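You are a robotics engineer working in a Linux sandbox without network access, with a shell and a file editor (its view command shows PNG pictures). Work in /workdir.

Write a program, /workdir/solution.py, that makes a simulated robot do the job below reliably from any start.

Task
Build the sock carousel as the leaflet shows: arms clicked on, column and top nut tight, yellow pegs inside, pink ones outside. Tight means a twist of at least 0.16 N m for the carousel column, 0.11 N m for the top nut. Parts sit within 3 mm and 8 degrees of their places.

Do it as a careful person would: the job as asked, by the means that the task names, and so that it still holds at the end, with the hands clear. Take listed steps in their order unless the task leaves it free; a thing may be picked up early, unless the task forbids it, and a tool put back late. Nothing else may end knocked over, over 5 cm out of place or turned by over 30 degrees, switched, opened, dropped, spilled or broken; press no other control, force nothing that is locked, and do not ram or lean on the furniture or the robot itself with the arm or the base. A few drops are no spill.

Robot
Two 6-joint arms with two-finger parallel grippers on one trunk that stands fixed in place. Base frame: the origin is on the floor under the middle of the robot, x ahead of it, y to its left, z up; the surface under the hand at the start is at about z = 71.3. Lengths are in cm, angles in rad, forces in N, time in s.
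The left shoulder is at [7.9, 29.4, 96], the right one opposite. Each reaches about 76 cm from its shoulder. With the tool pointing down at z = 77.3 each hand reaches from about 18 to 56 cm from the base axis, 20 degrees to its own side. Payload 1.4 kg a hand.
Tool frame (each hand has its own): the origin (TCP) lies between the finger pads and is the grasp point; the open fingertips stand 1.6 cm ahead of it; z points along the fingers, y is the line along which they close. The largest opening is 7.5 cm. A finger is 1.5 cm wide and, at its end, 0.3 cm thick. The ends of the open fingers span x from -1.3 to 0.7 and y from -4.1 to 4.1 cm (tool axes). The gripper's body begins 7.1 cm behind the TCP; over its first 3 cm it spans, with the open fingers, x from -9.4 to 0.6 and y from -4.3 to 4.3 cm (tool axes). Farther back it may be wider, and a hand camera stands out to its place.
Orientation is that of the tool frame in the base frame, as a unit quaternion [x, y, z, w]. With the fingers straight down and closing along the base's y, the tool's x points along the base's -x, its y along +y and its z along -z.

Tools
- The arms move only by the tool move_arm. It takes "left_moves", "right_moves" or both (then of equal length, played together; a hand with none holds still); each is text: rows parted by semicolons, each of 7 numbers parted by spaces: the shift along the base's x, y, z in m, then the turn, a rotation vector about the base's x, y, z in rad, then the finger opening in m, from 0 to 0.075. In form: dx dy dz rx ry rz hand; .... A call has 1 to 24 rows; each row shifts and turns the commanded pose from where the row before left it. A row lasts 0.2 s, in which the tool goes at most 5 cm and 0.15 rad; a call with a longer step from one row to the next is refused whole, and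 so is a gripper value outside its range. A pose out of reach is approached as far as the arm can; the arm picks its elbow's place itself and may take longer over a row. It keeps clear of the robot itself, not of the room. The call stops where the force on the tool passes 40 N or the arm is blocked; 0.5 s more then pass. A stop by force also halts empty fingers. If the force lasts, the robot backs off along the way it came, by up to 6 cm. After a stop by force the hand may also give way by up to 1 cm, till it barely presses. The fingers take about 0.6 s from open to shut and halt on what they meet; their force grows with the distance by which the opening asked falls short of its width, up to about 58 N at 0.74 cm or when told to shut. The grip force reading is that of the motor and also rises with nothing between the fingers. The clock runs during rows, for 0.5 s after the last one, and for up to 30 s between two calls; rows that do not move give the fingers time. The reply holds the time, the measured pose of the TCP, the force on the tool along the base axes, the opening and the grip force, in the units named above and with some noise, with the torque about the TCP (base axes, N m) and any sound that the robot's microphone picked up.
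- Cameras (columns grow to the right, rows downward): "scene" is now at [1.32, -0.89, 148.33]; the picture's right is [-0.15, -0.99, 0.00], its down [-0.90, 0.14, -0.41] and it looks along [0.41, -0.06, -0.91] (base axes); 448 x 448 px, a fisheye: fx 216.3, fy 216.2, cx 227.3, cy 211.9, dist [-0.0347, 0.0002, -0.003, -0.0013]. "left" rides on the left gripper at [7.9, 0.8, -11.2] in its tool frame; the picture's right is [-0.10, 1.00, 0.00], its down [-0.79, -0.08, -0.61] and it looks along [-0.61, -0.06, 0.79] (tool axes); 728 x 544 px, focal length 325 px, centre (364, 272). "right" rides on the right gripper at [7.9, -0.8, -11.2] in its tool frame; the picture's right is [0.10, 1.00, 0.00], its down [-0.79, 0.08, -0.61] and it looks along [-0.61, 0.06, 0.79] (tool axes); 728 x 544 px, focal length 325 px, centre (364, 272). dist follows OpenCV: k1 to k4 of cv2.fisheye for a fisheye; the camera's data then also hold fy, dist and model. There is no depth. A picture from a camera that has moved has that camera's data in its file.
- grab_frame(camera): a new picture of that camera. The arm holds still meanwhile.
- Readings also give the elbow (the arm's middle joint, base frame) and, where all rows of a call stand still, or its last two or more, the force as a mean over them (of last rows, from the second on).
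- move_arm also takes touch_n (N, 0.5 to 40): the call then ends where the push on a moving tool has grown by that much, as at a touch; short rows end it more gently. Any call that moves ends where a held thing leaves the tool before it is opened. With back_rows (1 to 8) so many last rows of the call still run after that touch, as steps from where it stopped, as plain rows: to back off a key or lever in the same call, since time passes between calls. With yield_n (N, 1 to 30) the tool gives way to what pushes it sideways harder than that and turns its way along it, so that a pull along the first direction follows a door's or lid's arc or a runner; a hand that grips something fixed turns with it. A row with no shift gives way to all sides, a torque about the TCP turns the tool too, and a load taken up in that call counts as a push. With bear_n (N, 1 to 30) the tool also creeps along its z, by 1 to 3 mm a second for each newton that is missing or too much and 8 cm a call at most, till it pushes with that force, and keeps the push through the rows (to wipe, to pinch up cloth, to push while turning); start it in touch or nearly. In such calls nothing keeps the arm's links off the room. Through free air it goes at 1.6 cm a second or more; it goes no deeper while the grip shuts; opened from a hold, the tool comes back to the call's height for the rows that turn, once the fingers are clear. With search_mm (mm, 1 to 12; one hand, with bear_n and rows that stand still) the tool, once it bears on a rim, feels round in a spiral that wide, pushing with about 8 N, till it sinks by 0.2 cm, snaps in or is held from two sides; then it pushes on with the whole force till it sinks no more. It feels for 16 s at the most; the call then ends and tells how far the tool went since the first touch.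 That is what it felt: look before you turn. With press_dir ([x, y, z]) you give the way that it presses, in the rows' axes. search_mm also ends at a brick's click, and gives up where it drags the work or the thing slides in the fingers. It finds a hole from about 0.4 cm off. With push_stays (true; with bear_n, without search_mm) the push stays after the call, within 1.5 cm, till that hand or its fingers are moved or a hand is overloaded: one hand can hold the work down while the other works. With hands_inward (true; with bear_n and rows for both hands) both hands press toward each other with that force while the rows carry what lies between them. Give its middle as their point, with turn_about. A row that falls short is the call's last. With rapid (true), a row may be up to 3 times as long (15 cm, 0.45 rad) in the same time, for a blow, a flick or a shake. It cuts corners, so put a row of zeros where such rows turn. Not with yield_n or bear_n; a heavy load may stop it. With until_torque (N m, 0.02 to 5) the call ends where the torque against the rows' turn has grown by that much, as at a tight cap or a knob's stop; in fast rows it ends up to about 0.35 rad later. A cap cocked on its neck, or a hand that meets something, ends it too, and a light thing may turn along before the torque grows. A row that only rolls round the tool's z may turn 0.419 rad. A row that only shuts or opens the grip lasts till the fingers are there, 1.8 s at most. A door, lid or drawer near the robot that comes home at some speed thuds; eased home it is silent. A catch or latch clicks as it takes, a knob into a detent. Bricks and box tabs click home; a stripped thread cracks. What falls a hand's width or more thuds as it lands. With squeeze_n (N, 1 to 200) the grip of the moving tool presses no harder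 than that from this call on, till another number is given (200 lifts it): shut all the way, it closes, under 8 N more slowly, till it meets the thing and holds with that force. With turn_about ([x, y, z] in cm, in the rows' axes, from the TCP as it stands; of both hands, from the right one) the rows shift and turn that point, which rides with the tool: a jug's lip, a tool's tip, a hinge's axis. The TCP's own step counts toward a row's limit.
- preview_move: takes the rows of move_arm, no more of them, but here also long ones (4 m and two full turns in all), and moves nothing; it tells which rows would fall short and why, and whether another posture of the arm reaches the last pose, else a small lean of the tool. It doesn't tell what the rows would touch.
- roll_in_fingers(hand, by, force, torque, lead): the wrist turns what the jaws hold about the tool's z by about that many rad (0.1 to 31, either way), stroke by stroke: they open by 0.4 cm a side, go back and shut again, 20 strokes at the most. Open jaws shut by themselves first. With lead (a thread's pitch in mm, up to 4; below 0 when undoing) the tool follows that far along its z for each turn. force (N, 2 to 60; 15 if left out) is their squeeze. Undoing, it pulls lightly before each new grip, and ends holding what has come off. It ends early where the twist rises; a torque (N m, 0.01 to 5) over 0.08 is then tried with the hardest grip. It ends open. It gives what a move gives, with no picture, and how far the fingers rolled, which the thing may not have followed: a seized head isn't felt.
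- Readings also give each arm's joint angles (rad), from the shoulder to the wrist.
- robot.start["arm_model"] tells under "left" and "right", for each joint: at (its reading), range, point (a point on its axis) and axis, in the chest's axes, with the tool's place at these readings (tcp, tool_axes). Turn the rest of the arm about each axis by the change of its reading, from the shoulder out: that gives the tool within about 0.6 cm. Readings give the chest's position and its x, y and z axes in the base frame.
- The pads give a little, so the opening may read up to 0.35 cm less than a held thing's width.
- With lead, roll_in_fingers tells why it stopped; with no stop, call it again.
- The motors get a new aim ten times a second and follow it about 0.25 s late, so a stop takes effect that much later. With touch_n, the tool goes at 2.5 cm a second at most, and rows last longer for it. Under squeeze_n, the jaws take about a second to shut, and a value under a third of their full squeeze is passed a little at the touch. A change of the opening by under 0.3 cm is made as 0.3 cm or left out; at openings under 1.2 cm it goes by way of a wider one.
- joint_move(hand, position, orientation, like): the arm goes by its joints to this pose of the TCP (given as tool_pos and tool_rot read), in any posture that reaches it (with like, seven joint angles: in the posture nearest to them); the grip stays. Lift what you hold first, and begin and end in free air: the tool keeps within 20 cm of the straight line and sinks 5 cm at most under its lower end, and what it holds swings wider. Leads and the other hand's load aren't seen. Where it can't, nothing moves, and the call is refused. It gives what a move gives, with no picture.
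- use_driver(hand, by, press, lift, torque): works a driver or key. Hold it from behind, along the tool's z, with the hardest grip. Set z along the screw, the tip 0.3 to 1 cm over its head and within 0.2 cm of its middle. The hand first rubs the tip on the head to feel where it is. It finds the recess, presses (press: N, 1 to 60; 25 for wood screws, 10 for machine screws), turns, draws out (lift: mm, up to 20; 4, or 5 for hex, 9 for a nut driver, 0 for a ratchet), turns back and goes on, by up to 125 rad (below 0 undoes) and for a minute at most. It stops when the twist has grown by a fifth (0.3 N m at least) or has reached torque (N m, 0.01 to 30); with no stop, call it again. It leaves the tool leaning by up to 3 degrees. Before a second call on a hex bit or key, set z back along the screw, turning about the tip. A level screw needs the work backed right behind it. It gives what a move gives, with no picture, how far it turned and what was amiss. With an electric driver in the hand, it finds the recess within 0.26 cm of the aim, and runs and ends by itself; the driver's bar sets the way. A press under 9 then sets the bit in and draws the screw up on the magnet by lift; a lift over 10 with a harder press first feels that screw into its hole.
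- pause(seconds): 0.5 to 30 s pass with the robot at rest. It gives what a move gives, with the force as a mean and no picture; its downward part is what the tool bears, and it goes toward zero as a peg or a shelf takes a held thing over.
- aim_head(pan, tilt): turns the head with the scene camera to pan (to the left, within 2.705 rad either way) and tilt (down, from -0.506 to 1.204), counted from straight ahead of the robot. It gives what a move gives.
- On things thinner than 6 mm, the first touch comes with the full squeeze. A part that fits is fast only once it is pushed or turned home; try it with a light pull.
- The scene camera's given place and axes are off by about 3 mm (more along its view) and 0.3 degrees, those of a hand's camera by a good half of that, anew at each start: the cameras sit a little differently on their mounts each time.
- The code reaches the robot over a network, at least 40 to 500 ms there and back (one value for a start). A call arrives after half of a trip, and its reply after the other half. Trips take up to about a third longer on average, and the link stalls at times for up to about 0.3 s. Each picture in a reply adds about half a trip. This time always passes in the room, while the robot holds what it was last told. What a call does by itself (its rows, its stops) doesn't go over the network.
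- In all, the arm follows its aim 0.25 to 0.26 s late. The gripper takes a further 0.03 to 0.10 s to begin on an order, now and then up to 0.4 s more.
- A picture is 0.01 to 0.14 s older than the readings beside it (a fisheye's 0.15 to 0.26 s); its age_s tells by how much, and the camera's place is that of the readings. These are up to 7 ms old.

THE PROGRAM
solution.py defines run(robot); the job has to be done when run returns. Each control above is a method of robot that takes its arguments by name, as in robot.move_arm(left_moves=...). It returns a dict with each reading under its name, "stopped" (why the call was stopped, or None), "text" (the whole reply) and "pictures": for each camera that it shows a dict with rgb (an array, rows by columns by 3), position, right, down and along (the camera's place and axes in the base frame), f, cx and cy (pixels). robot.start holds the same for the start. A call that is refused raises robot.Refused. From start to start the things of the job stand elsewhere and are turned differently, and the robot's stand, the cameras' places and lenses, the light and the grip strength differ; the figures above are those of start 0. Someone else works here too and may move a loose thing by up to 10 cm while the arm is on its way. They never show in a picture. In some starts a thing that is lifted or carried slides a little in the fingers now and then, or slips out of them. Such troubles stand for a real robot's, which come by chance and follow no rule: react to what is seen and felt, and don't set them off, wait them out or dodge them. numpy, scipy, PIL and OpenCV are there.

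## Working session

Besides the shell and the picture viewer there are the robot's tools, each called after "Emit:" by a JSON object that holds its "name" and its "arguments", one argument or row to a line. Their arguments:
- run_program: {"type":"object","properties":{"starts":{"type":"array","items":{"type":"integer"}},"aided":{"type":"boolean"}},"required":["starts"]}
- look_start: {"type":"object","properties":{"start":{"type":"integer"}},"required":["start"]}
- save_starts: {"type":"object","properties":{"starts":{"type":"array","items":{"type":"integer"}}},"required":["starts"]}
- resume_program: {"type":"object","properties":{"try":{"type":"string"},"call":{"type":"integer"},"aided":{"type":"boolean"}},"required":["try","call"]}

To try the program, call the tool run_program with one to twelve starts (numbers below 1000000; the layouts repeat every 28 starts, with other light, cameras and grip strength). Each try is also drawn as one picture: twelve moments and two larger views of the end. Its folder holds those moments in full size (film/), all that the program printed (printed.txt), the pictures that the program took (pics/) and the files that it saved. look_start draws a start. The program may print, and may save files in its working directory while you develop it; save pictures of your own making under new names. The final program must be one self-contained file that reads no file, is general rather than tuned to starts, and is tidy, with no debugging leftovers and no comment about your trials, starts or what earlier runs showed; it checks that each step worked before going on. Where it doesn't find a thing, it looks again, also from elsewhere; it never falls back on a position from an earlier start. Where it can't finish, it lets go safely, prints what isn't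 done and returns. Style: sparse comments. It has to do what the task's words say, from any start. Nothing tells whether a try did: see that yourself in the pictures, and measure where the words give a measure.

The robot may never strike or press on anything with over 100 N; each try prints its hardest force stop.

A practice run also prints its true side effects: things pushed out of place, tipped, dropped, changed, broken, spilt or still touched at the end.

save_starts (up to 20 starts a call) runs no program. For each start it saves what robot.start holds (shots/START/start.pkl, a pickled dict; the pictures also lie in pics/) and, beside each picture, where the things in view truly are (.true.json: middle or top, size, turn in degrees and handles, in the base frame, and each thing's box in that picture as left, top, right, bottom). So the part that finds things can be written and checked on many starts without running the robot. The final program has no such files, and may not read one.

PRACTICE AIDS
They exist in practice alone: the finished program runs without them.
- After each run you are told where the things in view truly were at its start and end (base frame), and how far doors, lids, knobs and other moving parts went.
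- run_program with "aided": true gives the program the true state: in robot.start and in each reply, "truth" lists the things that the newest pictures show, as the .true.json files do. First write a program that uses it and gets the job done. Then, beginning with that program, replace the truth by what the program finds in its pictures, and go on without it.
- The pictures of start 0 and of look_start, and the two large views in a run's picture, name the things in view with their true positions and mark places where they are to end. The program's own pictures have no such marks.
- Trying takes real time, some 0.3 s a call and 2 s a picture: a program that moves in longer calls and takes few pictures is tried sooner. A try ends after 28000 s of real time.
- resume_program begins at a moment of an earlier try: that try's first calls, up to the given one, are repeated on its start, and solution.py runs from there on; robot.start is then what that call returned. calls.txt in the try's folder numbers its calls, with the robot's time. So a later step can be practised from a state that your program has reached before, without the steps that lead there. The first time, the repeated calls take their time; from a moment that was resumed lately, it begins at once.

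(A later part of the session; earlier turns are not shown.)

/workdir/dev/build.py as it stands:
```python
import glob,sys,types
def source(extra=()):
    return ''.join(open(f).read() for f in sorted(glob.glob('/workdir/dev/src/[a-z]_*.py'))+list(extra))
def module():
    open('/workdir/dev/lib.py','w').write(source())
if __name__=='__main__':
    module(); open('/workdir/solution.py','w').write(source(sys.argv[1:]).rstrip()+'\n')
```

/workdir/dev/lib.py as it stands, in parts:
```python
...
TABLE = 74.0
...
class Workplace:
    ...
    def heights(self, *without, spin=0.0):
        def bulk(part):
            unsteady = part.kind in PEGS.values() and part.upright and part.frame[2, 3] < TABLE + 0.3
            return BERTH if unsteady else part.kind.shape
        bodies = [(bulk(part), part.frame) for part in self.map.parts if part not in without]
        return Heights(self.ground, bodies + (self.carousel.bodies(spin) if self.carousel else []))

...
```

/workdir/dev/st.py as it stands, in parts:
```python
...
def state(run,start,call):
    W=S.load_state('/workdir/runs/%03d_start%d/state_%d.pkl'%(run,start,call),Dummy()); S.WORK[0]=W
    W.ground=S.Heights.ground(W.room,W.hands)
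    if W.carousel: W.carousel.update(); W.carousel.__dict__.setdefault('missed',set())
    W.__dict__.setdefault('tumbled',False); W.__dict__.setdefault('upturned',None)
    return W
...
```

View /workdir/dev/a.png

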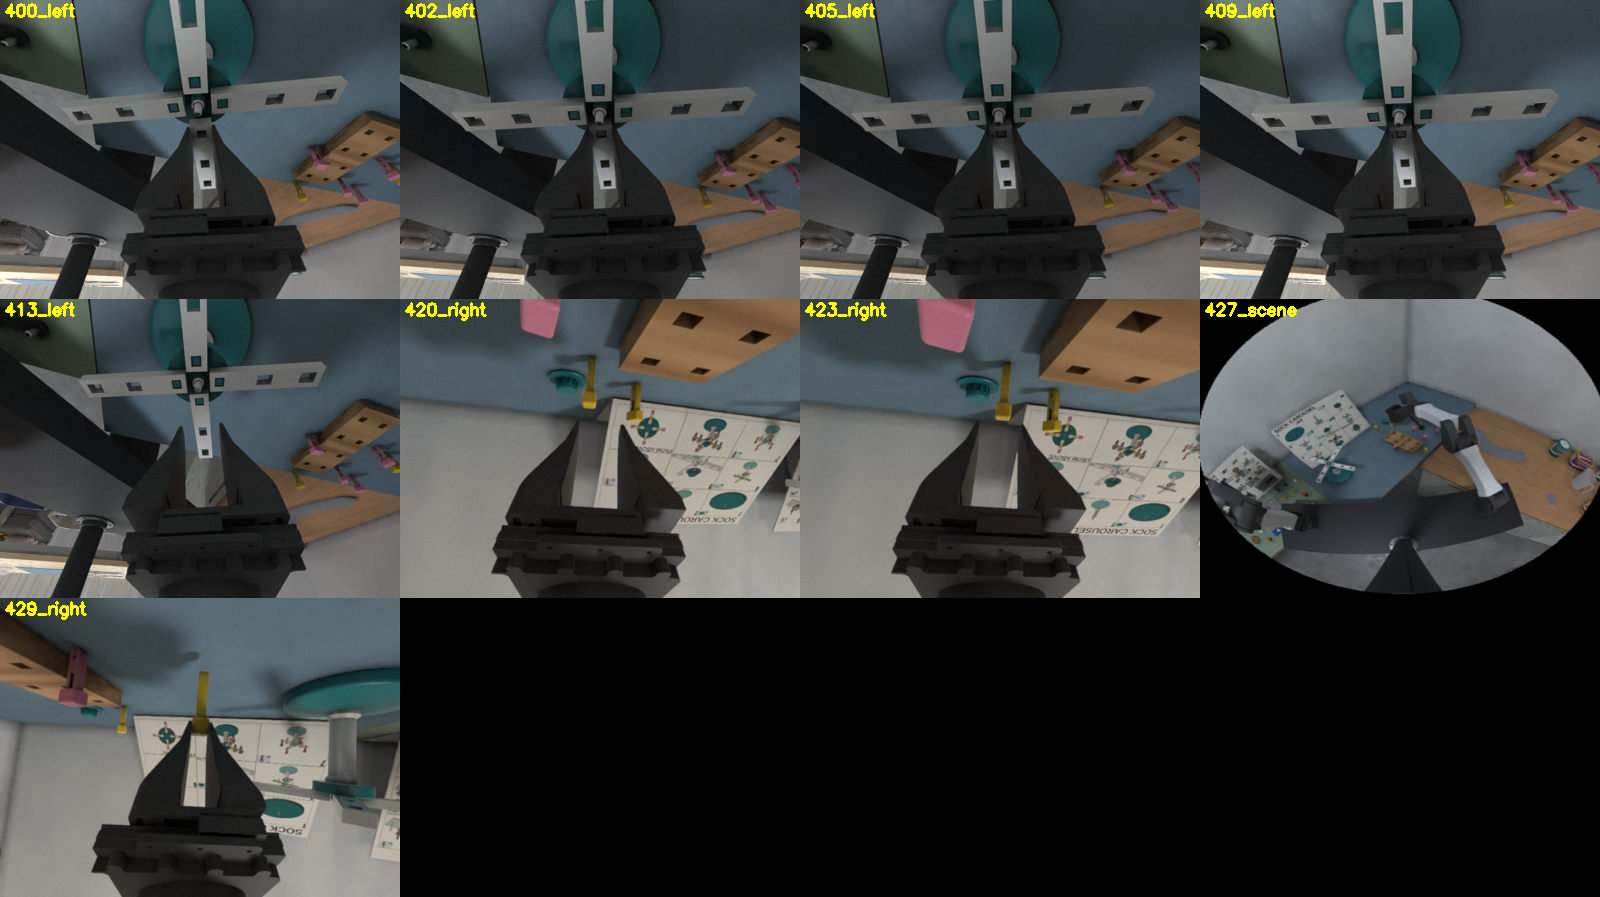

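View /workdir/runs/081_start104/film.png

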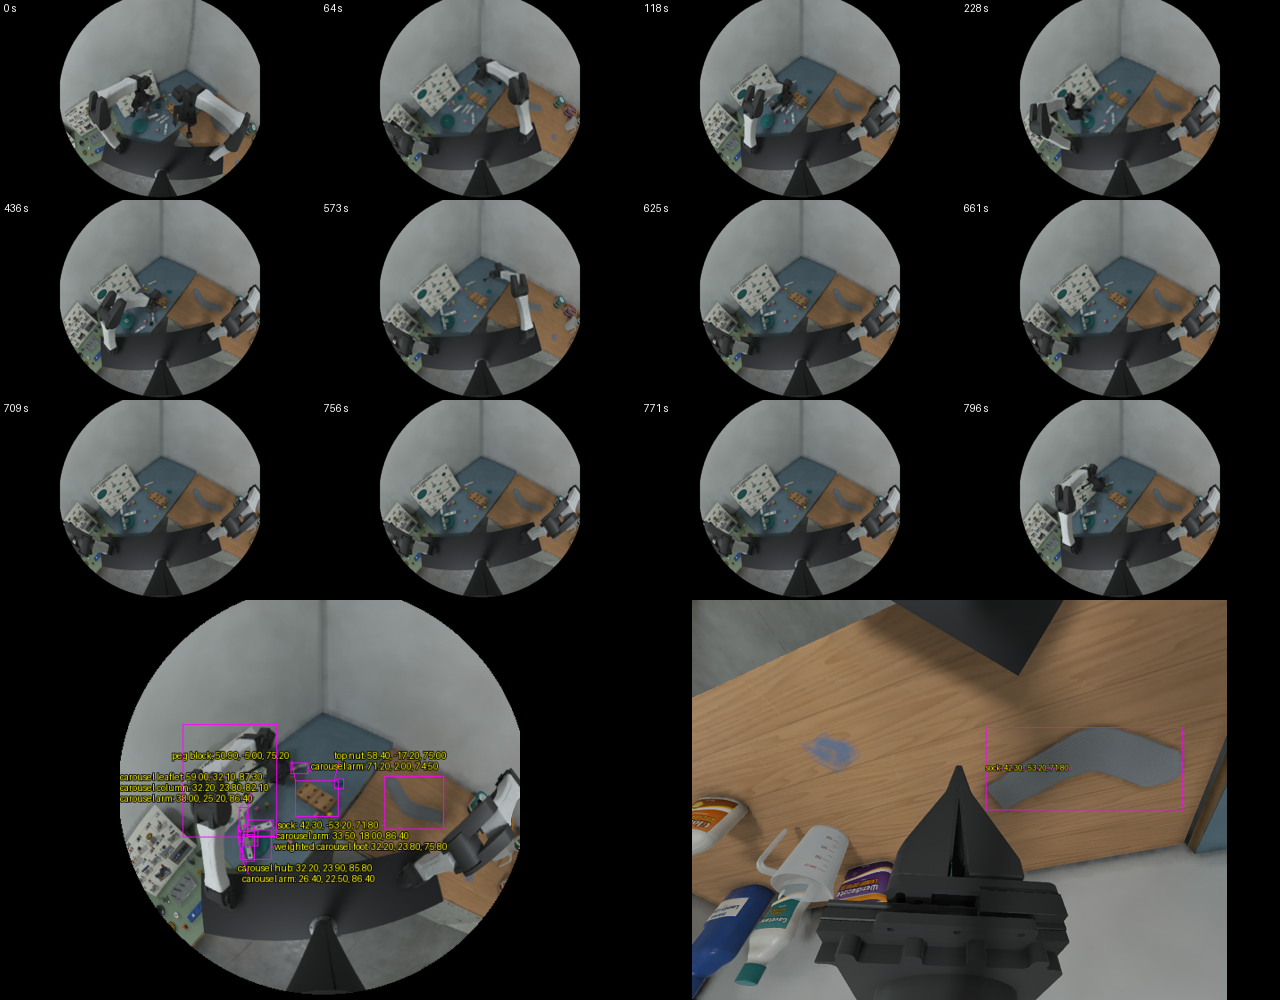

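```bash
cd /workdir && cat dev/st.py; grep -n "== state" runs/081_start104/trace.txt | tail -22 | head -10; grep -n "== state" runs/081_start103/trace.txt | sed -n 8,20p; sed -n 1,135p dev/src/d_arm.py
```

```text
import sys; sys.path.insert(0,'/workdir/dev')
import build,types
S=types.ModuleType('S'); sys.modules['S']=S
exec(compile(build.source(['/workdir/dev/devrun.py','/workdir/dev/xlib.py']),'S','exec'),S.__dict__)
S.QUIET=False
class Dummy:
    n=0; truth=None
    class Refused(Exception): pass
def state(run,start,call):
    W=S.load_state('/workdir/runs/%03d_start%d/state_%d.pkl'%(run,start,call),Dummy()); S.WORK[0]=W
    W.ground=S.Heights.ground(W.room,W.hands)
    if W.carousel: W.carousel.update(); W.carousel.__dict__.setdefault('missed',set())
    W.__dict__.setdefault('tumbled',False); W.__dict__.setdefault('upturned',None)
    return W
globals().update({k:v for k,v in S.__dict__.items() if not k.startswith('__')})
1:== state 43 t=94 cpu=16 []
12:== state 66 t=132 cpu=18 []
45:== state 110 t=195 cpu=20 [('column', 0)]
84:== state 199 t=343 cpu=21 [('column', 0)]
116:== state 233 t=383 cpu=23 [('hub', 0)]
147:== state 266 t=424 cpu=26 [('arm', 0)]
177:== state 293 t=456 cpu=28 [('arm', 2)]
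207:== state 322 t=492 cpu=31 [('arm', 3)]
214:== state 333 t=516 cpu=33 [('arm', 3)]
225:== state 357 t=559 cpu=36 [('arm', 3)]
156:== state 274 t=452 cpu=27 [('arm', 2)]
195:== state 313 t=499 cpu=31 [('arm', 0)]
224:== state 342 t=535 cpu=33 [('arm', 1)]
253:== state 373 t=576 cpu=36 [('arm', 3)]
265:== state 399 t=621 cpu=42 [('arm', 3)]
286:== state 432 t=681 cpu=53 [('arm', 3)]
294:== state 448 t=715 cpu=57 [('arm', 3)]
306:== state 474 t=763 cpu=62 [('arm', 3)]
313:== state 486 t=791 cpu=65 [('arm', 3)]
328:== state 518 t=866 cpu=74 [('arm', 3)]
342:== state 542 t=912 cpu=79 [('arm', 3)]
# ---------------------------------------------------------------- the arms' geometry

UPPER_ARM, FOREARM, WRIST, SHOULDER_OFFSET, ELBOW_BEND = 26.4, 25.22, 7.44, 2.0, 0.2403
FLANGE = pose([4.4, 0, 16.6])
LINKS = pose([(0, 0, 0), (SHOULDER_OFFSET, 0, 0), (0, 0, UPPER_ARM), (0, 0, FOREARM), (0, 0, WRIST), (0, 0, 0)])
AXES = np.array([Z, Y, Y, Y, X, Z])
BENDS = np.array([0, 0, -ELBOW_BEND, ELBOW_BEND, 0, 0])
# mass in kg, the link that bears it and its place on that link
MASSES = [(1.3, 1, (0, 0, 13)), (0.9, 2, (0, 0, 13)), (0.4, 3, (0, 0, 4)), (0.4, 4, (0, 0, 3.5)), (0.7, 5, (1.8, 0, 9))]
# what the readings may be off by: joint zeros, shoulder's pose, camera's mount, flex per N m, play
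ERROR_SPREAD = np.r_[[0.035] * 6, 0.8, 0.8, 0.8, 0.015, 0.015, 0.001, [0.17] * 3, [0.003] * 3,
                     1e-5, 0.002, 0.003, 0.008, 0.015, 1e-5, [0.001] * 6]
USUAL_ERRORS = np.r_[np.zeros(18), 0, 0.0007, 0, 0.008, 0.008, 0, -0.0028, -0.001, -0.0002, -0.0006, -0.0011, -0.0012]


def chain(joints):
    """The poses of the six links and of the tool, seen from the shoulder."""
    frames = [np.eye(4)]
    for k in range(6):
        frames.append(frames[-1] @ LINKS[k] @ about(AXES[k], joints[..., k] + BENDS[k]))
    return frames[1:] + [frames[-1] @ FLANGE]


def solve_chain(tool):
    """The joints that put the tool there; nan where it is out of reach."""
    wrist = point(tool, -FLANGE[:3, 3])
    swing = heading(wrist)
    local = spin(np.multiply.outer(-swing, Z)) @ tool[..., :3, :3]
    pitch = np.arctan2(local[..., 0, 2], local[..., 2, 2]) % (2 * PI)
    out = length(wrist[..., :2]) - SHOULDER_OFFSET - WRIST * np.sin(pitch)
    up = wrist[..., 2] - WRIST * np.cos(pitch)
    cosine = (out ** 2 + up ** 2 - UPPER_ARM ** 2 - FOREARM ** 2) / (2 * UPPER_ARM * FOREARM)
    elbow = np.arccos(np.where(np.abs(cosine) < 1, cosine, np.nan))
    lift = np.arctan2(out, up) - np.arctan2(FOREARM * np.sin(elbow), UPPER_ARM + FOREARM * np.cos(elbow))
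    return np.stack([swing, lift, elbow + ELBOW_BEND, pitch - lift - elbow - ELBOW_BEND,
                     np.arcsin(-local[..., 1, 2].clip(-1, 1)), np.arctan2(local[..., 1, 0], local[..., 1, 1])], -1)


def weight_torques(joints):
    links, torques = chain(joints), np.zeros_like(joints)
    for mass, bearer, place in MASSES:
        centre = point(links[bearer], place)
        for k in range(bearer + 1):
            moment = np.cross(centre - links[k][..., :3, 3], -0.0981 * mass * Z)
            torques[..., k] += (moment * (links[k][..., :3, :3] @ AXES[k])).sum(-1)
    return torques


def read_pose(reply, name):
    return pose(reply[name + '_tool_pos'], Rotation.from_quat(reply[name + '_tool_rot']).as_rotvec())


class Linkage:
    """One arm: where its readings put the tool, and where the tool truly is by the errors learnt so far."""

    def __init__(self, name, start):
        model = start['arm_model'][name]
        self.name, self.side = name, model['axis'][0][2]
        self.shoulder = pose(np.round(start['chest position'], 1) + [*model['point'][0][:2], 0])
        self.low, self.high = np.sort([self.from_reading(ends) for ends in np.array(model['range']).T], 0)
        self.low[2] = 0.42
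        self.mount = inverse(read_pose(start, name)) @ camera_pose(start['pictures'][name])
        self.errors = USUAL_ERRORS.copy()

    def from_reading(self, reading):
        return (np.delete(reading, 2) - [0, 0, 0, 0, PI / 2, 0]) * [self.side, 1, 1, 1, self.side, self.side]

    def to_reading(self, joints):
        return np.insert(joints * [self.side, 1, 1, 1, self.side, self.side] + [0, 0, 0, 0, PI / 2, 0], 2, 0)

    def read_tool(self, joints):
        return self.shoulder @ chain(joints)[-1]

    def base(self, errors):
        return self.shoulder @ pose(errors[..., 6:9], errors[..., 9:12])

    def links(self, joints, gears=0.0, errors=None):
        """gears tells for each joint, from -1 to 1, at which end of its play the motor stands."""
        errors = self.errors if errors is None else errors
        base = self.base(errors)
        return [base @ frame for frame in chain(joints + self.bias(joints, errors) + errors[..., 24:] * gears)]

    @staticmethod
    def bias(joints, errors):
        return errors[..., :6] + errors[..., 18:24] * weight_torques(joints)

    def tool(self, joints):
        return self.links(joints)[-1]

    def lens(self, errors=None):
        errors = self.errors if errors is None else errors
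        return self.mount @ pose(errors[..., 12:15], errors[..., 15:18])

    def camera(self, joints, gears, errors):
        return self.links(joints, gears, errors)[-1] @ self.lens(errors)

    def joints_for(self, tool):
        true = solve_chain(inverse(self.base(self.errors)) @ tool)
        return true - self.bias(np.nan_to_num(true) - self.errors[:6], self.errors)

    def leeway(self, joints):
        """How far the nearest joint is from its limit."""
        return np.nan_to_num(np.minimum(joints - self.low, self.high - joints).min(-1), nan=-1)

    def reaches(self, tools):
        return self.leeway(self.joints_for(tools)) > 0


# ---------------------------------------------------------------- the map

@dataclass(eq=False)
class Part:
    """votes: the evidence that a lying column points the way its frame has it."""
    kind: Kind
    frame: np.ndarray
    merit: float = 0.0
    seen_at: int = 0
    looks: int = 0
    rest: np.ndarray = None
    votes: float = 1.0
    perched: bool = False

    @property
    def middle(self):
        return point(self.frame, self.kind.shape.middle)

    @property
    def upright(self):
        return self.frame[2, 2] > 0.97

    def overlaps(self, other):
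        stacked = BLOCK in (self.kind, other.kind) or self.perched or other.perched
        if stacked and self.kind.colour != other.kind.colour:
            return False
        outlines = [cv2.convexHull(np.float32(carry(p.frame, p.kind.shape.corners)[:, :2])) for p in (self, other)]
```

```bash
cd /workdir && grep -n "def " dev/src/h_build.py
```

```text
22:    def hover(self):
26:def tolerating(*slack, on_pin=False):
45:def best_fit(fits):
49:def find_arm(picture, guess, hole):
51:    def best(frames, count):
64:    def __init__(self, place):
69:    def update(self, proud=0.0):
77:    def add(self, kind, index):
82:    def remove(self, kind, index):
88:    def count(self, kind):
91:    def free(self, kind):
95:    def hub(self):
98:    def seat(self, kind, index):
102:    def slot(self, kind, index):
105:    def pegs(self):
108:    def pieces(self):
111:    def turned(self, angle):
114:    def bodies(self, spin=0.0):
118:    def rockings(self):
125:    def fit_stem(self, picture, shape, frame):
130:    def fit_rotor(self, picture, foot, turn, slack):
140:        def fit_from(frame):
153:    def locate(self, picture, turn=0.0):
182:    def seen_slot(self, picture, foot, kind, index):
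195:    def sight(self, picture, kind, index, turn=0.0):
198:    def inspect(self, picture, foot, kind, index):
225:def regard_load(hand, picture):
230:    def fit_from(start, centre):
235:    def merit(option):
253:def skew_of(arm, slot):
264:    def __init__(self, sight, weights):
268:    def chance(self, misses):
271:    def best(self):
276:    def landed(self, aimed, seen):
304:def fallen(frame):
309:def cheapest(moves):
314:    def confirm(self, picture, part, guess, planned, slack):
343:    def approach(self, move, way, opening):
354:    def opening_for(self, move):
360:        def room(play):
365:    def pick(self, move):
392:    def drag(self, move):
410:    def let_go(self, hand, way):
416:    def set_down(self, hand, target):
420:        def best_tool():
443:    def aim_load(self, hand, index, turn, free=True):
455:    def line_up(self, hand, index, offset):
479:    def insert(self, hand, index):
501:    def take_home(self, hand, index, slot, sure):
520:    def square(self, hand, index, slot):
533:    def click(hand, tool):
543:    def press(self, hand, tool, sure=True):
558:    def mount(self, move):
570:    def check(self, hand=None, turn=0.4):
600:    def face_carousel(self, entries):
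613:    def push_home(self, kind, index, height):
622:    def reseat(self, kind, index, height):
644:    def poke(self, kind, index, height):
662:    def screw(self, kind):
669:        def come_over():
693:    def way_out(self):
702:    def draw_out(self, hand, opening):
726:    def stroke(self, hand, tool, opening, kind):
728:        def turning(rolls):
750:    def tighten(hand, tool, opening, twist):
767:    def add(self, kind):
782:    def carry_out(self, move):
794:    def put_back(self, hand):
806:    def recover(self):
829:    def attempt(self, step, *arguments):
842:    def look_round(self):
854:    def next_step(self):
869:    def build(self):
876:    def give_up(self):
885:    def endings(self, kind, free, grips, may_spin):
903:    def topplings(self, part):
915:    def choose(self, kind, may_spin=True):
933:                def onward(frame):
951:    def uncoverings(self, part):
953:        def effort(spin):
962:    def rescue(self):
972:    def turn_hub(self, angle):
999:    def aim_at(self, hand, kind, index, turn):
```

```bash
cd /workdir && sed -n 300,442p dev/src/h_build.py; sed -n 765,1003p dev/src/h_build.py
```

```text
                    for turn, side, slope in product((0, PI), (-1, 1), (1.1, 1.22))])
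TIPPED = pose(1.3 * Z) @ about(X, yaws(4, 2 * PI) + PI / 4) @ pose(-ARM_TOP / 2 * Z)


def fallen(frame):
    flat = max(frame @ inverse(np.vstack([LEANING[:4], TIPPED])), key=lambda option: option[2, 2])
    return lying_at(ARM, UPRIGHT, heading(flat[:3, 0]), flat[:3, 3])


def cheapest(moves):
    return min((move.cost for move in moves), default=np.inf)


class Builder(Workplace):
    def confirm(self, picture, part, guess, planned, slack):
        """The motion that takes the part from planned to where this picture has it, near guess. A flat view does not
        tell how a standing peg is turned."""
        kind, corners = part.kind, carry(part.frame, part.kind.shape.corners)
        others = [(other.kind.shape, guess @ inverse(kind.like(part.frame, guess)) @ other.frame)
                  for other in self.map.parts if other is not part]
        others += [(CHEST, UPRIGHT), (LEAFLET, self.room.leaflet)] + self.carousel.pieces()
        others = [(shape, frame) for shape, frame in others
                  if shape.hides(carry(inverse(frame), corners), point(inverse(frame), picture.eye)).any()]
        scene = picture.covered(others, 0.05)
        sighting = judge(scene, kind, guess, 0, 0.2)
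        if sighting.fit.met < 0.65:
            nearby = judge(scene, kind, snap(scene, kind, guess, 1.5), 0, 0.2)
            sighting = max(sighting, nearby, key=lambda one: one.fit.met)
        seen, inside = coverage(scene, kind, sighting.fit.frame)[:2]
        frame = shifted(sighting.frame, point(sighting.fit.frame - sighting.frame, kind.shape.middle))
        if kind in PEGS.values() and part.upright and unit(picture.eye - part.middle)[2] < 0.4:
            frame = nudge(frame, gap(kind.like(guess, frame), frame) * [0, 0, 0, 1, 1, 1])
        trace('confirm', kind.name, sighting.fit.met, sighting.fit.count, inside, seen, gap(frame, planned), gap(frame, sighting.frame)[:3])
        if part not in self.map.parts or sighting.fit.met < 0.45 or sighting.fit.met + max(inside, 0.25) < 1.05:
            if part in self.map.parts and others and seen < 0.35 and part.looks > 2:
                return kind.like(guess, planned) @ inverse(planned)
            part.merit *= 0.8 if inside > 0.2 else 0.5
        elif self.map.agrees(replace(part, frame=frame), planned, slack):
            return kind.like(frame, planned) @ inverse(planned)
        else:
            self.map.put(kind, shifted(sighting.frame, (part.rest - sighting.frame)[2, 3] * Z), 0.6, part)
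        raise Trouble('the %s is not where it was' % kind.name)

    def approach(self, move, way, opening):
        """Comes to within way of a grip and looks at the part again; gives the motion that mends the plan."""
        hand, part, planned = move.hand, move.part, move.part.frame
        self.travel(hand, hand.joints_for(shifted(move.source @ move.grip.frames[0], way)), opening)
        picture = self.scan(hand)
        picture.camera, guess = hand.here @ hand.lens(), part.frame
        for seen, relative, _ in picture.view.notes:
            if seen is part:
                guess = shifted(guess, point(picture.camera @ relative - guess, part.kind.shape.middle))
        return self.confirm(picture, part, guess, planned, 1.3)

    def opening_for(self, move):
        """A part that is gripped askew needs a wider opening, as far as its neighbours leave room for that."""
        hand, part, heights = move.hand, move.part, self.heights(move.part)
        joints = hand.joints_for(move.source @ move.grip.frames[0] @ pose(np.outer([0, 1.5, 3.6, 6], -Z)))
        askew = abs(gap(part.kind.like(move.source, part.frame), part.frame)[5])

        def room(play):
            outside = heights.arm_clearance(hand, joints, hand_points(move.grip.openings(play)[0])).min()
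            return min(outside + 0.2, play / 2 - 0.6 * askew, 0.9)
        return move.grip.widths[0] + max((1.9, 2.3, 2.7, 3.1), key=room)

    def pick(self, move):
        hand, part, grip = move.hand, move.part, move.grip.frames[0]
        planned, tool = part.frame, move.source @ grip
        motion = self.approach(move, -6 * tool[:3, 2], self.opening_for(move))
        trace('opening', hand.told - move.grip.widths[0])
        hand.settle(motion @ tool @ pose(-2.4 * Z), 0.3, 3)
        tool = self.confirm(hand.look(), part, motion @ planned, motion @ planned, 0.5) @ motion @ tool
        # this posture is shunned from now on, unless the grip takes
        hand.failures.append(hand.joints_for(move.source @ grip))
        if not hand.slide(tool, 0.8):
            raise Trouble('something is in the way of the %s' % part.kind.name)
        hand.settle(tool, 0.3, 3)
        trace('pick miss', gap(tool, hand.here))
        if length(gap(tool, hand.here)[:3]) > 0.7:
            raise Trouble('the fingers do not get round the %s' % part.kind.name)
        hand.stay(1, 0, squeeze_n=200)
        self.map.parts.remove(part)
        if part.kind in PEGS.values() and part.upright and move.index is None:
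            move = move.settled(hand.width)
        step = gap(inverse(hand.here) @ tool, UPRIGHT) * [1, 0, 1, 0, 1, 0]
        seat = pose(step[:3], step[3:]) @ inverse(move.grip.frames[0])
        hand.load = Load(part.kind, seat, seat, move.grip.widths[0], move)
        hand.check_load()
        hand.failures.pop()
        hand.lift(4)
        hand.check_load()

    def drag(self, move):
        hand, part, handle = move.hand, move.part, move.handle
        tool = self.approach(move, 4 * Z, 0.0) @ move.source @ move.grip.frames[0]
        hand.settle(shifted(tool, 1.3 * Z), 0.25, 3)
        hand.failures.append(hand.joints)
        hand.slide(tool, 0.4, push=0.8 * handle.push)
        start, self.tumbled = hand.here, self.tumbled or part.kind is ARM
        trace('drag from', gap(start, tool), hand.force, near(hand.robot, part.kind.name, part.middle, 8))
        hand.slide(shifted(tool, move.way / handle.share), 0.6, push=handle.push)
        self.map.put(part.kind, shifted(part.frame, handle.share * (hand.here - start)[:3, 3] * (X + Y)), 0.55, part)
        trace('drag to', gap(hand.here, tool), hand.force, move.way)
        hand.lift(4, 0.8)
        self.scan(hand)
        trace('dragged', near(hand.robot, part.kind.name.split()[-1], part.middle, 12))
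        if any(length(other.middle - part.middle) < 0.25 * length(move.way) for other in self.map.of(part.kind)):
            raise Trouble('the %s does not follow the fingertips' % part.kind.name)
        hand.failures.pop()

    def let_go(self, hand, way):
        hand.stay(2, hand.load.width + 1.2)
        hand.load = None
        hand.slide(shifted(hand.here, 1.5 * unit(way)), 0.8)
        hand.slide(shifted(hand.here, way - 1.5 * unit(way)))

    def set_down(self, hand, target):
        """Puts the load on the table, as nearly at target as the way it sits in the fingers allows."""
        load = hand.load

        def best_tool():
            exact, planned = target @ inverse(load.seat), target @ load.move.grip.frames[0]
            tools = nudge(exact, np.outer(np.linspace(0, 1, 8), gap(planned, exact)))
            fits = hand.reaches(tools) & hand.reaches(shifted(tools, 3 * Z))
            chosen = tools[fits.argmax() if fits.any() else -1]
            return shifted(chosen, (carry(exact, load.points)[:, 2].min() - carry(chosen, load.points)[:, 2].min()) * Z)
        self.travel(hand, hand.joints_for(shifted(best_tool(), 3 * Z)))
        hand.check_load()
        self.tumbled |= regard_load(hand, hand.look()) < 0.6 and load.kind is ARM
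        tool = best_tool()
        hand.settle(shifted(tool, 0.7 * Z), 0.15, 3)
        if carry(tool, load.points)[:, 2].min() < TABLE + 1.5:
            hand.land(tool)
        trace('set down', near(hand.robot, load.kind.name.split()[-1], target[:3, 3], 8))
        frame = shifted(target, (hand.here @ load.seat - target)[:3, 3] * (X + Y))
        falls = load.kind is ARM and frame[2, 2] < 0.9 and not ARM.on_edge(frame)
        if load.kind is ARM and self.upturned is not None:
            self.upturned = None if falls else frame[:3, 3]
        self.tumbled |= falls
        self.map.put(load.kind, fallen(frame) if falls else frame, 0.7)
        self.let_go(hand, -6 * hand.here[:3, 2] if falls or hand.here[2, 2] > -0.54 else 5 * Z)
        self.scan(hand)

        return tight

    def add(self, kind):
        if not self.search(kind, 1, 12):
            # one that seemed to have come off may be in its place after all
            if kind in self.carousel.missed:
                for index in self.carousel.free(kind):
                    self.carousel.add(kind, index)
            raise Trouble('the %s is not to be seen' % kind.name)
        move = (not self.carousel.count(ARM) and self.rescue()) or self.choose(kind)
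        for again in (True, True, False):
            if move.spin:
                trace('spin', move.spin)
                self.turn_hub(move.spin)
                move = self.choose(kind, again)
        self.carry_out(move)

    def carry_out(self, move):
        trace('move', move.part.kind.name, move.cost, move.hand.name, move.grip.leans, move.grip.costs, move.grip.widths, move.index, move.part.middle)
        if not move.grip.widths[0]:
            return self.drag(move)
        self.pick(move)
        if self.follow_foot():
            raise Trouble('the carousel has been moved')
        if move.index is None:
            self.set_down(move.hand, move.hand.load.move.target)
        else:
            self.mount(move)

    def put_back(self, hand):
        """Sets the load down where that is easiest, be it where it came from."""
        load, heights, options = hand.load, self.heights(), []
        stages = list(self.stages(load.kind, load.move.source, heights))
        for frame in [load.move.source] * (not load.move.part.perched) + list(self.random.permutation(stages)[:80]):
            cost, target = self.access(hand, variants(load.kind, frame), load.move.grip, heights, False)
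            if np.isfinite(cost[0]) and heights.clearance(carry(frame, cloud(load.kind.shape, 0.8)) + 0.2 * Z) >= 0.3:
                options.append((2 * cost[0] + 0.2 * self.remoteness(frame[:3, 3]) - 2 * frame[2, 2], target[0]))
        if not options:
            raise Trouble('no room to put the %s down' % load.kind.name)
        self.set_down(hand, min(options, key=lambda option: option[0])[1])

    def recover(self):
        """Empties the hands, lifts them clear and takes stock."""
        if self.carousel:
            self.follow_foot()
        for hand in self.hands:
            kind, low = hand.load and hand.load.kind, self.heights().clearance(carry(hand.here, hand.points())) < 2
            if kind and not hand.holds():
                self.tumbled |= kind is ARM
                hand.stay(2, max(hand.width, hand.load.width) + 1.2)
                hand.load = None
            if low:
                hand.lift(4, 0.8)
            if hand.load:
                self.put_back(hand)
            elif kind or low:
                self.scan(hand)
            if kind:
                self.search(kind, self.loose(kind), 5)
        if self.carousel and self.carousel.lost:
            self.park(self.hands)
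            self.carousel.frame = snap(self.overview(), FOOT, self.carousel.frame, 13)
            self.carousel.lost = False

    def attempt(self, step, *arguments):
        """Tries a step until it goes through."""
        for count in range(14):
            self.doubt = min(count, 6)
            try:
                if count:
                    self.recover()
                return step(*arguments)
            except (Trouble, ValueError, self.robot.Refused) as trouble:
                print('Trying again:', trouble)
                trace('TROUBLE', trouble, traceback.format_exc() if isinstance(trouble, ValueError) else '')
        raise Trouble('too many setbacks')

    def look_round(self):
        self.take_in(self.overview(), 0.3)
        for hand in self.hands:
            self.survey(hand, 8)
        for kind in KINDS[:-1]:
            self.search(kind, kind.count, 4)
        if not self.map.sure(FOOT):
            raise Trouble('the foot is not to be seen')
        foot = self.map.sure(FOOT)[0]
        self.map.parts.remove(foot)
        self.carousel = Carousel(foot.middle)

    def next_step(self):
        """Does the next thing that the leaflet asks for; tells whether all is built and checked."""
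        if not self.carousel:
            return self.look_round()
        if self.carousel.unchecked:
            return self.check()
        for kind in FITTINGS:
            if self.loose(kind):
                return self.add(kind)
            if kind in THREADS and kind not in self.tight:
                return self.screw(kind)
        self.carousel.unchecked = [entry for entry in self.carousel.filled if entry[0] in (NUT, *PEGS.values())]
        self.check()
        return len(self.tight) == len(THREADS)

    def build(self):
        for _ in range(70):
            if self.attempt(self.next_step):
                return self.park(self.hands)
            checkpoint(self)
        raise Trouble('it takes too many steps')

    def give_up(self):
        """Puts down what is held, draws the hands back and tells what is left to do."""
        for step in (self.recover, lambda: self.park(self.hands)):
            with suppress(Trouble, ValueError, self.robot.Refused):
                step()
        left = ['%s (%d)' % (kind.name, self.loose(kind)) for kind in FITTINGS if self.loose(kind)]
        left += ['tightening the ' + kind.name for kind in THREADS if kind not in self.tight]
        return ', '.join(left) or 'the last check'

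    def endings(self, kind, free, grips, may_spin):
        """For each hand and grip, the best way to hold a part at one of the free slots, be it with the hub spun."""
        carousel, fitting, best = self.carousel, FITTINGS[kind], {}
        spun, rise = carousel.spun, max(4, fitting.hover + 0.4)
        for angle in wrap(yaws(12, 2 * PI)) if may_spin and kind in ON_HUB and carousel.count(ARM) else [0.0]:
            carousel.spun = about(Z, angle + heading(spun[:3, 0]))
            heights, fee = self.heights(), (SPIN + 0.2 * abs(angle)) * bool(angle)
            goals = np.array([variants(kind, shifted(carousel.slot(kind, index), fitting.rest * Z)) for index in free])
            for hand in self.hands:
                costs, targets = self.access(hand, goals.reshape(-1, 4, 4), grips, heights, False, rise)
                costs += grips.costs + fee + self.doubt * self.random.random(len(costs))
                for k in np.flatnonzero(np.isfinite(costs)):
                    index = free[length(goals[:, 0, :3, 3] - targets[k][:3, 3]).argmin()]
                    if (hand, k) not in best or costs[k] < best[hand, k].cost:
                        best[hand, k] = Move(costs[k], None, hand, grips[[k]], None, targets[k], index, angle)
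        carousel.spun = spun
        return list(best.values())

    def topplings(self, part):
        """For each hand and grip, the best way to hold an arm on the table so that it falls over."""
        heights, ends = self.heights(part), []
        flat = lying_at(ARM, UPRIGHT, heading(part.frame[:3, 0]), part.middle)
        poses, grips = (TIPPED, EDGE_GRIPS) if ARM.on_edge(part.frame) else (LEANING, END_GRIPS)
        frames = (np.array([flat, *self.stages(ARM, flat, heights)])[:, None] @ poses).reshape(-1, 4, 4)
        for hand, height in product(self.hands, (0, 1.2)):
            costs, targets = self.access(hand, shifted(frames, height * Z), grips, heights, False)
            ends += [Move(costs[k] + 6 * height, None, hand, grips[[k]], None, targets[k])
                     for k in np.flatnonzero(np.isfinite(costs))]
        return ends

    def choose(self, kind, may_spin=True):
        """The next move toward fitting a part of this kind: straight, else by a new grip, else by clearing room."""
        parts = self.map.sure(kind)[:self.loose(kind)]
        if kind is ARM and self.upturned is not None:
            parts = [min(parts, key=lambda part: length(part.middle - self.upturned))]
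            ends = self.topplings(parts[0])
        elif all(kind.on_edge(part.frame) for part in parts):
            parts, ends = parts[:1], self.topplings(parts[0])
        else:
            ends = self.endings(kind, self.carousel.free(kind), GRIPS[kind], may_spin)
        if not ends:
            raise Trouble('no hand can put the %s in its place' % kind.name)
        parts = {part: self.heights(part) for part in parts}
        options = (move for part in parts for move in self.direct(part, ends, parts[part]))
        moves = list(islice((move for move in sorted(options, key=lambda option: option.cost)
                             if any(self.direct(move.part, [move], self.heights(move.part, spin=move.spin)))), 1))
        if cheapest(moves) > DETOUR + 2.5 + self.doubt:
            for part, heights in parts.items():
                def onward(frame):
                    moved = replace(part, frame=frame)
                    costs = [cheapest(self.direct(moved, ends, heights)), FAR + self.remoteness(moved.middle)]
                    if kind in PEGS.values() and not moved.upright:
                        costs += [12 + self.pick_costs(hand, moved, RAISING, heights)[0].min() for hand in self.hands]
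                    return min(costs)
                moves += self.detours(part, onward)
                if cheapest(moves) > 9:
                    moves += self.shifts(part, onward)
        for part in parts:
            if cheapest(moves) >= FAR:
                moves += self.clearings(part) + (self.uncoverings(part) if may_spin else [])
        if not moves:
            for part in parts:
                part.looks = 0
            raise Trouble('no hand can take hold of the %s' % kind.name)
        return min(moves, key=lambda move: move.cost)

    def uncoverings(self, part):
        """Turns of the hub that let a hand get at a part under its arms."""
        def effort(spin):
            return self.grip_cost(part, self.heights(part, spin=spin))
        if length(part.middle - self.carousel.frame[:3, 3]) > 24 or effort(0) < FAR:
            return []
        spins = wrap(yaws(24, 2 * PI))
        efforts = np.array([effort(spin) for spin in spins])
        costs = SPIN + 0.5 * np.abs(spins) + efforts + 0.1 * (np.roll(efforts, 1) + np.roll(efforts, -1))
        return [Move(cost, part, None, None, None, None, spin=spin) for cost, spin in zip(costs, spins) if cost < FAR]

    def rescue(self):
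        """A move for a part that the finished carousel would shut in, if there is one."""
        for part in self.map.parts:
            if part.kind in (NUT, *ON_HUB) and length(part.middle - self.carousel.frame[:3, 3]) < 24:
                outlook = self.outlook(part)
                moves = self.detours(part, outlook) if outlook(part.frame) > 4 else []
                if cheapest(moves) < FAR:
                    return min(moves, key=lambda move: move.cost)
        return None

    def turn_hub(self, angle):
        """Leads an arm round between the open fingers, by as much of angle as a hand can."""
        carousel, heights, options = self.carousel, self.heights(), []
        surroundings = Heights(self.ground)
        turns = carousel.turned(np.linspace(0, angle, 13))
        for hand, (kind, index) in product(self.hands, carousel.filled):
            if kind is ARM:
                frame = carousel.slot(ARM, index)
                costs = self.access(hand, frame[None], STRADDLES, heights, False)[0] + STRADDLES.costs
                for cost, grip in zip(costs, STRADDLES.frames):
                    joints = hand.joints_for(shifted(turns[:, None] @ frame @ grip, np.outer([0, 4], Z)))
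                    steps = np.cumprod(surroundings.arm_clearance(hand, joints, hand_points(3.5)).min(1) >= 1).sum()
                    options.append((cost - 0.5 * steps, steps, hand, index, grip))
        cost, steps, hand, index, grip = min(options, key=lambda option: option[0])
        if not np.isfinite(cost) or steps < 3:
            raise Trouble('no hand can turn the hub')
        self.travel(hand, hand.joints_for(shifted(carousel.slot(ARM, index) @ grip, 4 * Z)), 3.5)
        tool = self.aim_at(hand, ARM, index, 0.2) @ grip
        hand.settle(shifted(tool, 2.5 * Z), 0.3, 2)
        hand.slide(tool)
        angle *= (steps - 1) / 12
        joints = hand.joints_for(carousel.turned(np.linspace(0, angle, int(abs(angle) / 0.1) + 2)) @ tool)
        hand.follow(joints[np.cumprod(hand.leeway(joints) > -0.02) > 0])
        carousel.spun = about(Z, angle) @ carousel.spun
        hand.lift(4)
        self.aim_at(hand, ARM, index, 0.4)

    def aim_at(self, hand, kind, index, turn):
        picture = hand.look()
        slot = self.carousel.sight(picture, kind, index, turn)
        debug(hand, picture)
        return slot
```

```bash
cd /workdir && cat > /tmp/p.py <<'EOF'
from st import *
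import cv2
def draw(W,scale=8):
    H=W.heights(); top=H.top
    im=np.uint8(np.clip((top-TABLE)*40,0,200)); im=cv2.cvtColor(im,cv2.COLOR_GRAY2BGR)
    im[(top>TABLE)]|=np.uint8([60,0,0])
    for h in W.hands:
        c=((h.shoulder[:2,3]-H.CORNER)/H.STEP)[::-1].astype(int)
        for r,col in ((70,(0,255,0)),(75,(0,255,255)),(80,(0,0,255))):
            cv2.circle(im,tuple(map(int,c)),int(r/H.STEP),col,1)
    im=im[250:560,350:650][::-1,::-1]
    return cv2.resize(im,None,fx=2,fy=2,interpolation=cv2.INTER_NEAREST)
if __name__=='__main__':
    ims=[draw(state(81,103,399)),draw(state(81,104,322))]
    cv2.imwrite('/workdir/dev/a.png',np.hstack(ims))
    W=state(81,103,399)
    for h in W.hands: print(h.name,h.shoulder[:3,3],h.low.round(2),h.high.round(2),h.errors[:12].round(3))
    W=state(81,104,322)
    for h in W.hands: print(h.name,h.shoulder[:3,3],h.errors[:12].round(3))
EOF
dev/py /tmp/p.py
```

```text
left [ 6. 30. 96.] [-3.02 -1.54  0.42 -1.54 -1.54 -2.06] [2.58 2.06 3.05 1.54 1.54 2.06] [-0.01 -0.    0.   -0.03 -0.01 -0.01 -0.94 -0.05 -0.24  0.   -0.02 -0.  ]
right [  6. -30.  96.] [-2.58 -1.54  0.42 -1.54 -1.54 -2.06] [3.02 2.06 3.05 1.54 1.54 2.06] [-0.01  0.01 -0.01  0.08 -0.   -0.03  1.12  0.08 -0.53 -0.   -0.01 -0.  ]
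left [ 6. 30. 96.] [ 0.   -0.    0.02 -0.08 -0.01  0.02 -0.91 -0.19  0.25  0.   -0.01  0.  ]
right [  6. -30.  96.] [ 0.01 -0.    0.01 -0.04  0.03  0.01 -0.2   0.14  0.14 -0.   -0.01  0.  ]
```

View /workdir/dev/a.png

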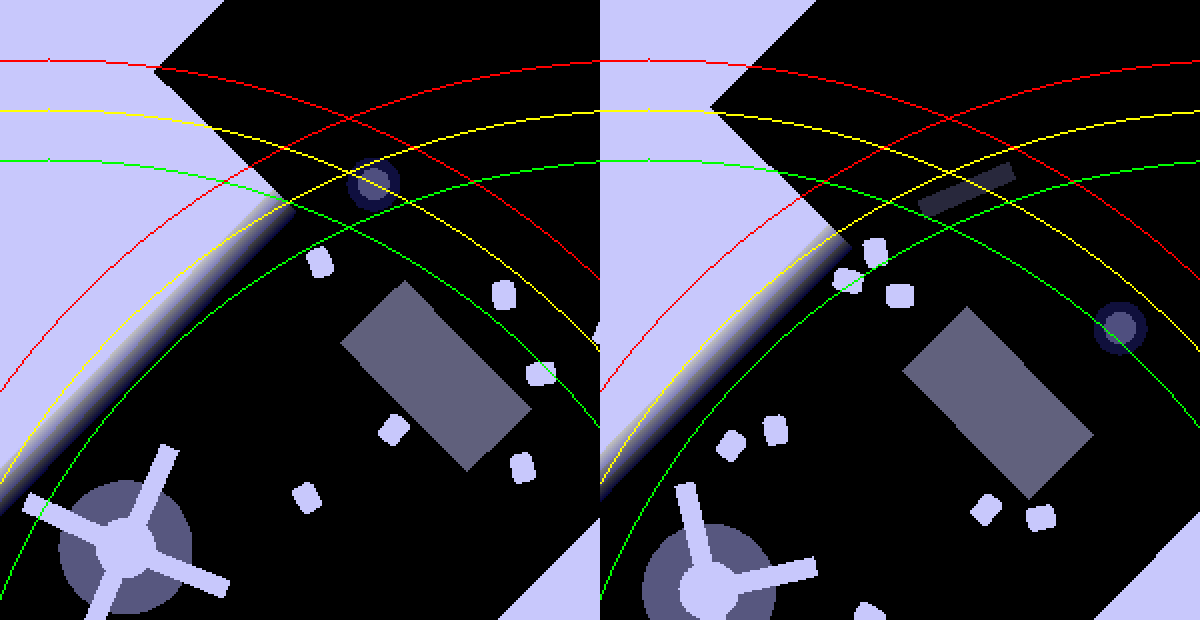

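```bash
cd /workdir && cat dev/shots.py | head -30; ls shots | tr '\n' ' '; ls -d runs/*_start{19,47,75,20,48,76,16,44,72} 2>/dev/null | tr '\n' ' '; sed -n 1,188p dev/src/b_shapes.py | grep -n -i -A6 "^NUT\|^ARM\|FINGERS\|^BLOCK\|^HUB" | head -110
```

```text
from st import *
import json,glob,os
def pic(W,run,name,width=None):
    r,s=run.split('.'); base='/workdir/runs/%03d_start%s/pics/%s'%(int(r),s,name)
    h=W.hands[name.endswith('right')]
    j=json.load(open(base+'.json')); j['rgb']=cv2.imread(base+'.png')[...,::-1].copy()
    tool=camera_pose(j)@inverse(h.mount); h.reading=solve_chain(inverse(h.shoulder)@tool); h.gears=np.zeros(6)
    if width is not None: h.width=width
    return h.develop(j)
def names(run,a,b):
    r,s=run.split('.'); fs=[os.path.basename(f)[:-4] for f in glob.glob('/workdir/runs/%03d_start%s/pics/*t.png'%(int(r),s))]
    return sorted([f for f in fs if a<=int(f.split('_')[0])<=b],key=lambda f:int(f.split('_')[0]))
0 1 10 11 12 13 14 15 16 17 18 19 2 20 21 22 23 24 25 26 27 28 29 3 30 31 4 5 6 7 8 9 runs/009_start19 runs/038_start16 runs/039_start19 runs/039_start20 runs/040_start16 runs/041_start16 runs/042_start16 runs/043_start16 runs/044_start16 runs/045_start16 runs/046_start16 runs/056_start19 runs/061_start44 runs/061_start48 runs/062_start48 runs/063_start48 runs/064_start48 runs/065_start75 runs/066_start76 runs/067_start72 runs/067_start76 runs/070_start44 runs/070_start48 80:HUB_TOP, PIN_TOP, PIN_RADIUS = 1.2, 2.1, 1.95
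81:ARM_TOP, ARM_END, PIN_HOLE = 1.0, 4.9, -4.05
82-PEG_HOLES = {'yellow': 0.0, 'pink': 3.7}
83-PEG_NECK, PEG_TOP = 4.0, 5.3
84:NUT_TOP = 2.0
85:BLOCK_FLOOR = 0.6
86-
87-
88-def foot_shape():
89-    return (Shape().solid(ring(6.6, 0, 64), ring(6.6, 1.18, 64), ring(6.4, 1.38, 64), ring(2, FOOT_TOP, 64))
90-            .solid(ring(0.38, FOOT_TOP, 12), ring(0.38, STUD_TOP - 0.1, 12), ring(0.28, STUD_TOP, 12)))
91-
--
177:HUB = Kind('hub', 'teal', 1, pins_shape(disc_shape(), False), 0, [(UPRIGHT, [0], 0)], [UPRIGHT])
178-DISC, PINS = disc_shape(), pins_shape(Shape(), True)
179:ARM_RESTS = [(UPRIGHT, yaws(48, 2 * PI), 0)] + [(about(X, tilt), yaws(24, PI) + turn, 0.05)
180-                                                for tilt in (-PI / 2, PI / 2) for turn in (0, PI)]
181:ARM = Kind('arm', 'white', 4, arm_shape(), 1, ARM_RESTS, about(Y, [-0.22, 0, 0.22]))
182:NUT = Kind('nut', 'teal', 1, nut_shape(), 0, [(UPRIGHT, [0], 0)], [UPRIGHT])
183-PEGS = {colour: Kind(colour + ' peg', colour, 4, peg_shape(), 2, PEG_RESTS, PEG_PERCHES) for colour in PEG_HOLES}
184:BLOCK = Kind('peg block', 'wood', 1, Shape().solid(oblong(4.5, 9, 0), oblong(4.5, 9, 2.4), creases=[1]), 2,
185-             [(UPRIGHT, yaws(30, PI), 0)])
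186-KINDS = [FOOT, COLUMN, HUB, ARM, NUT, *PEGS.values(), BLOCK]
187-
188-
```

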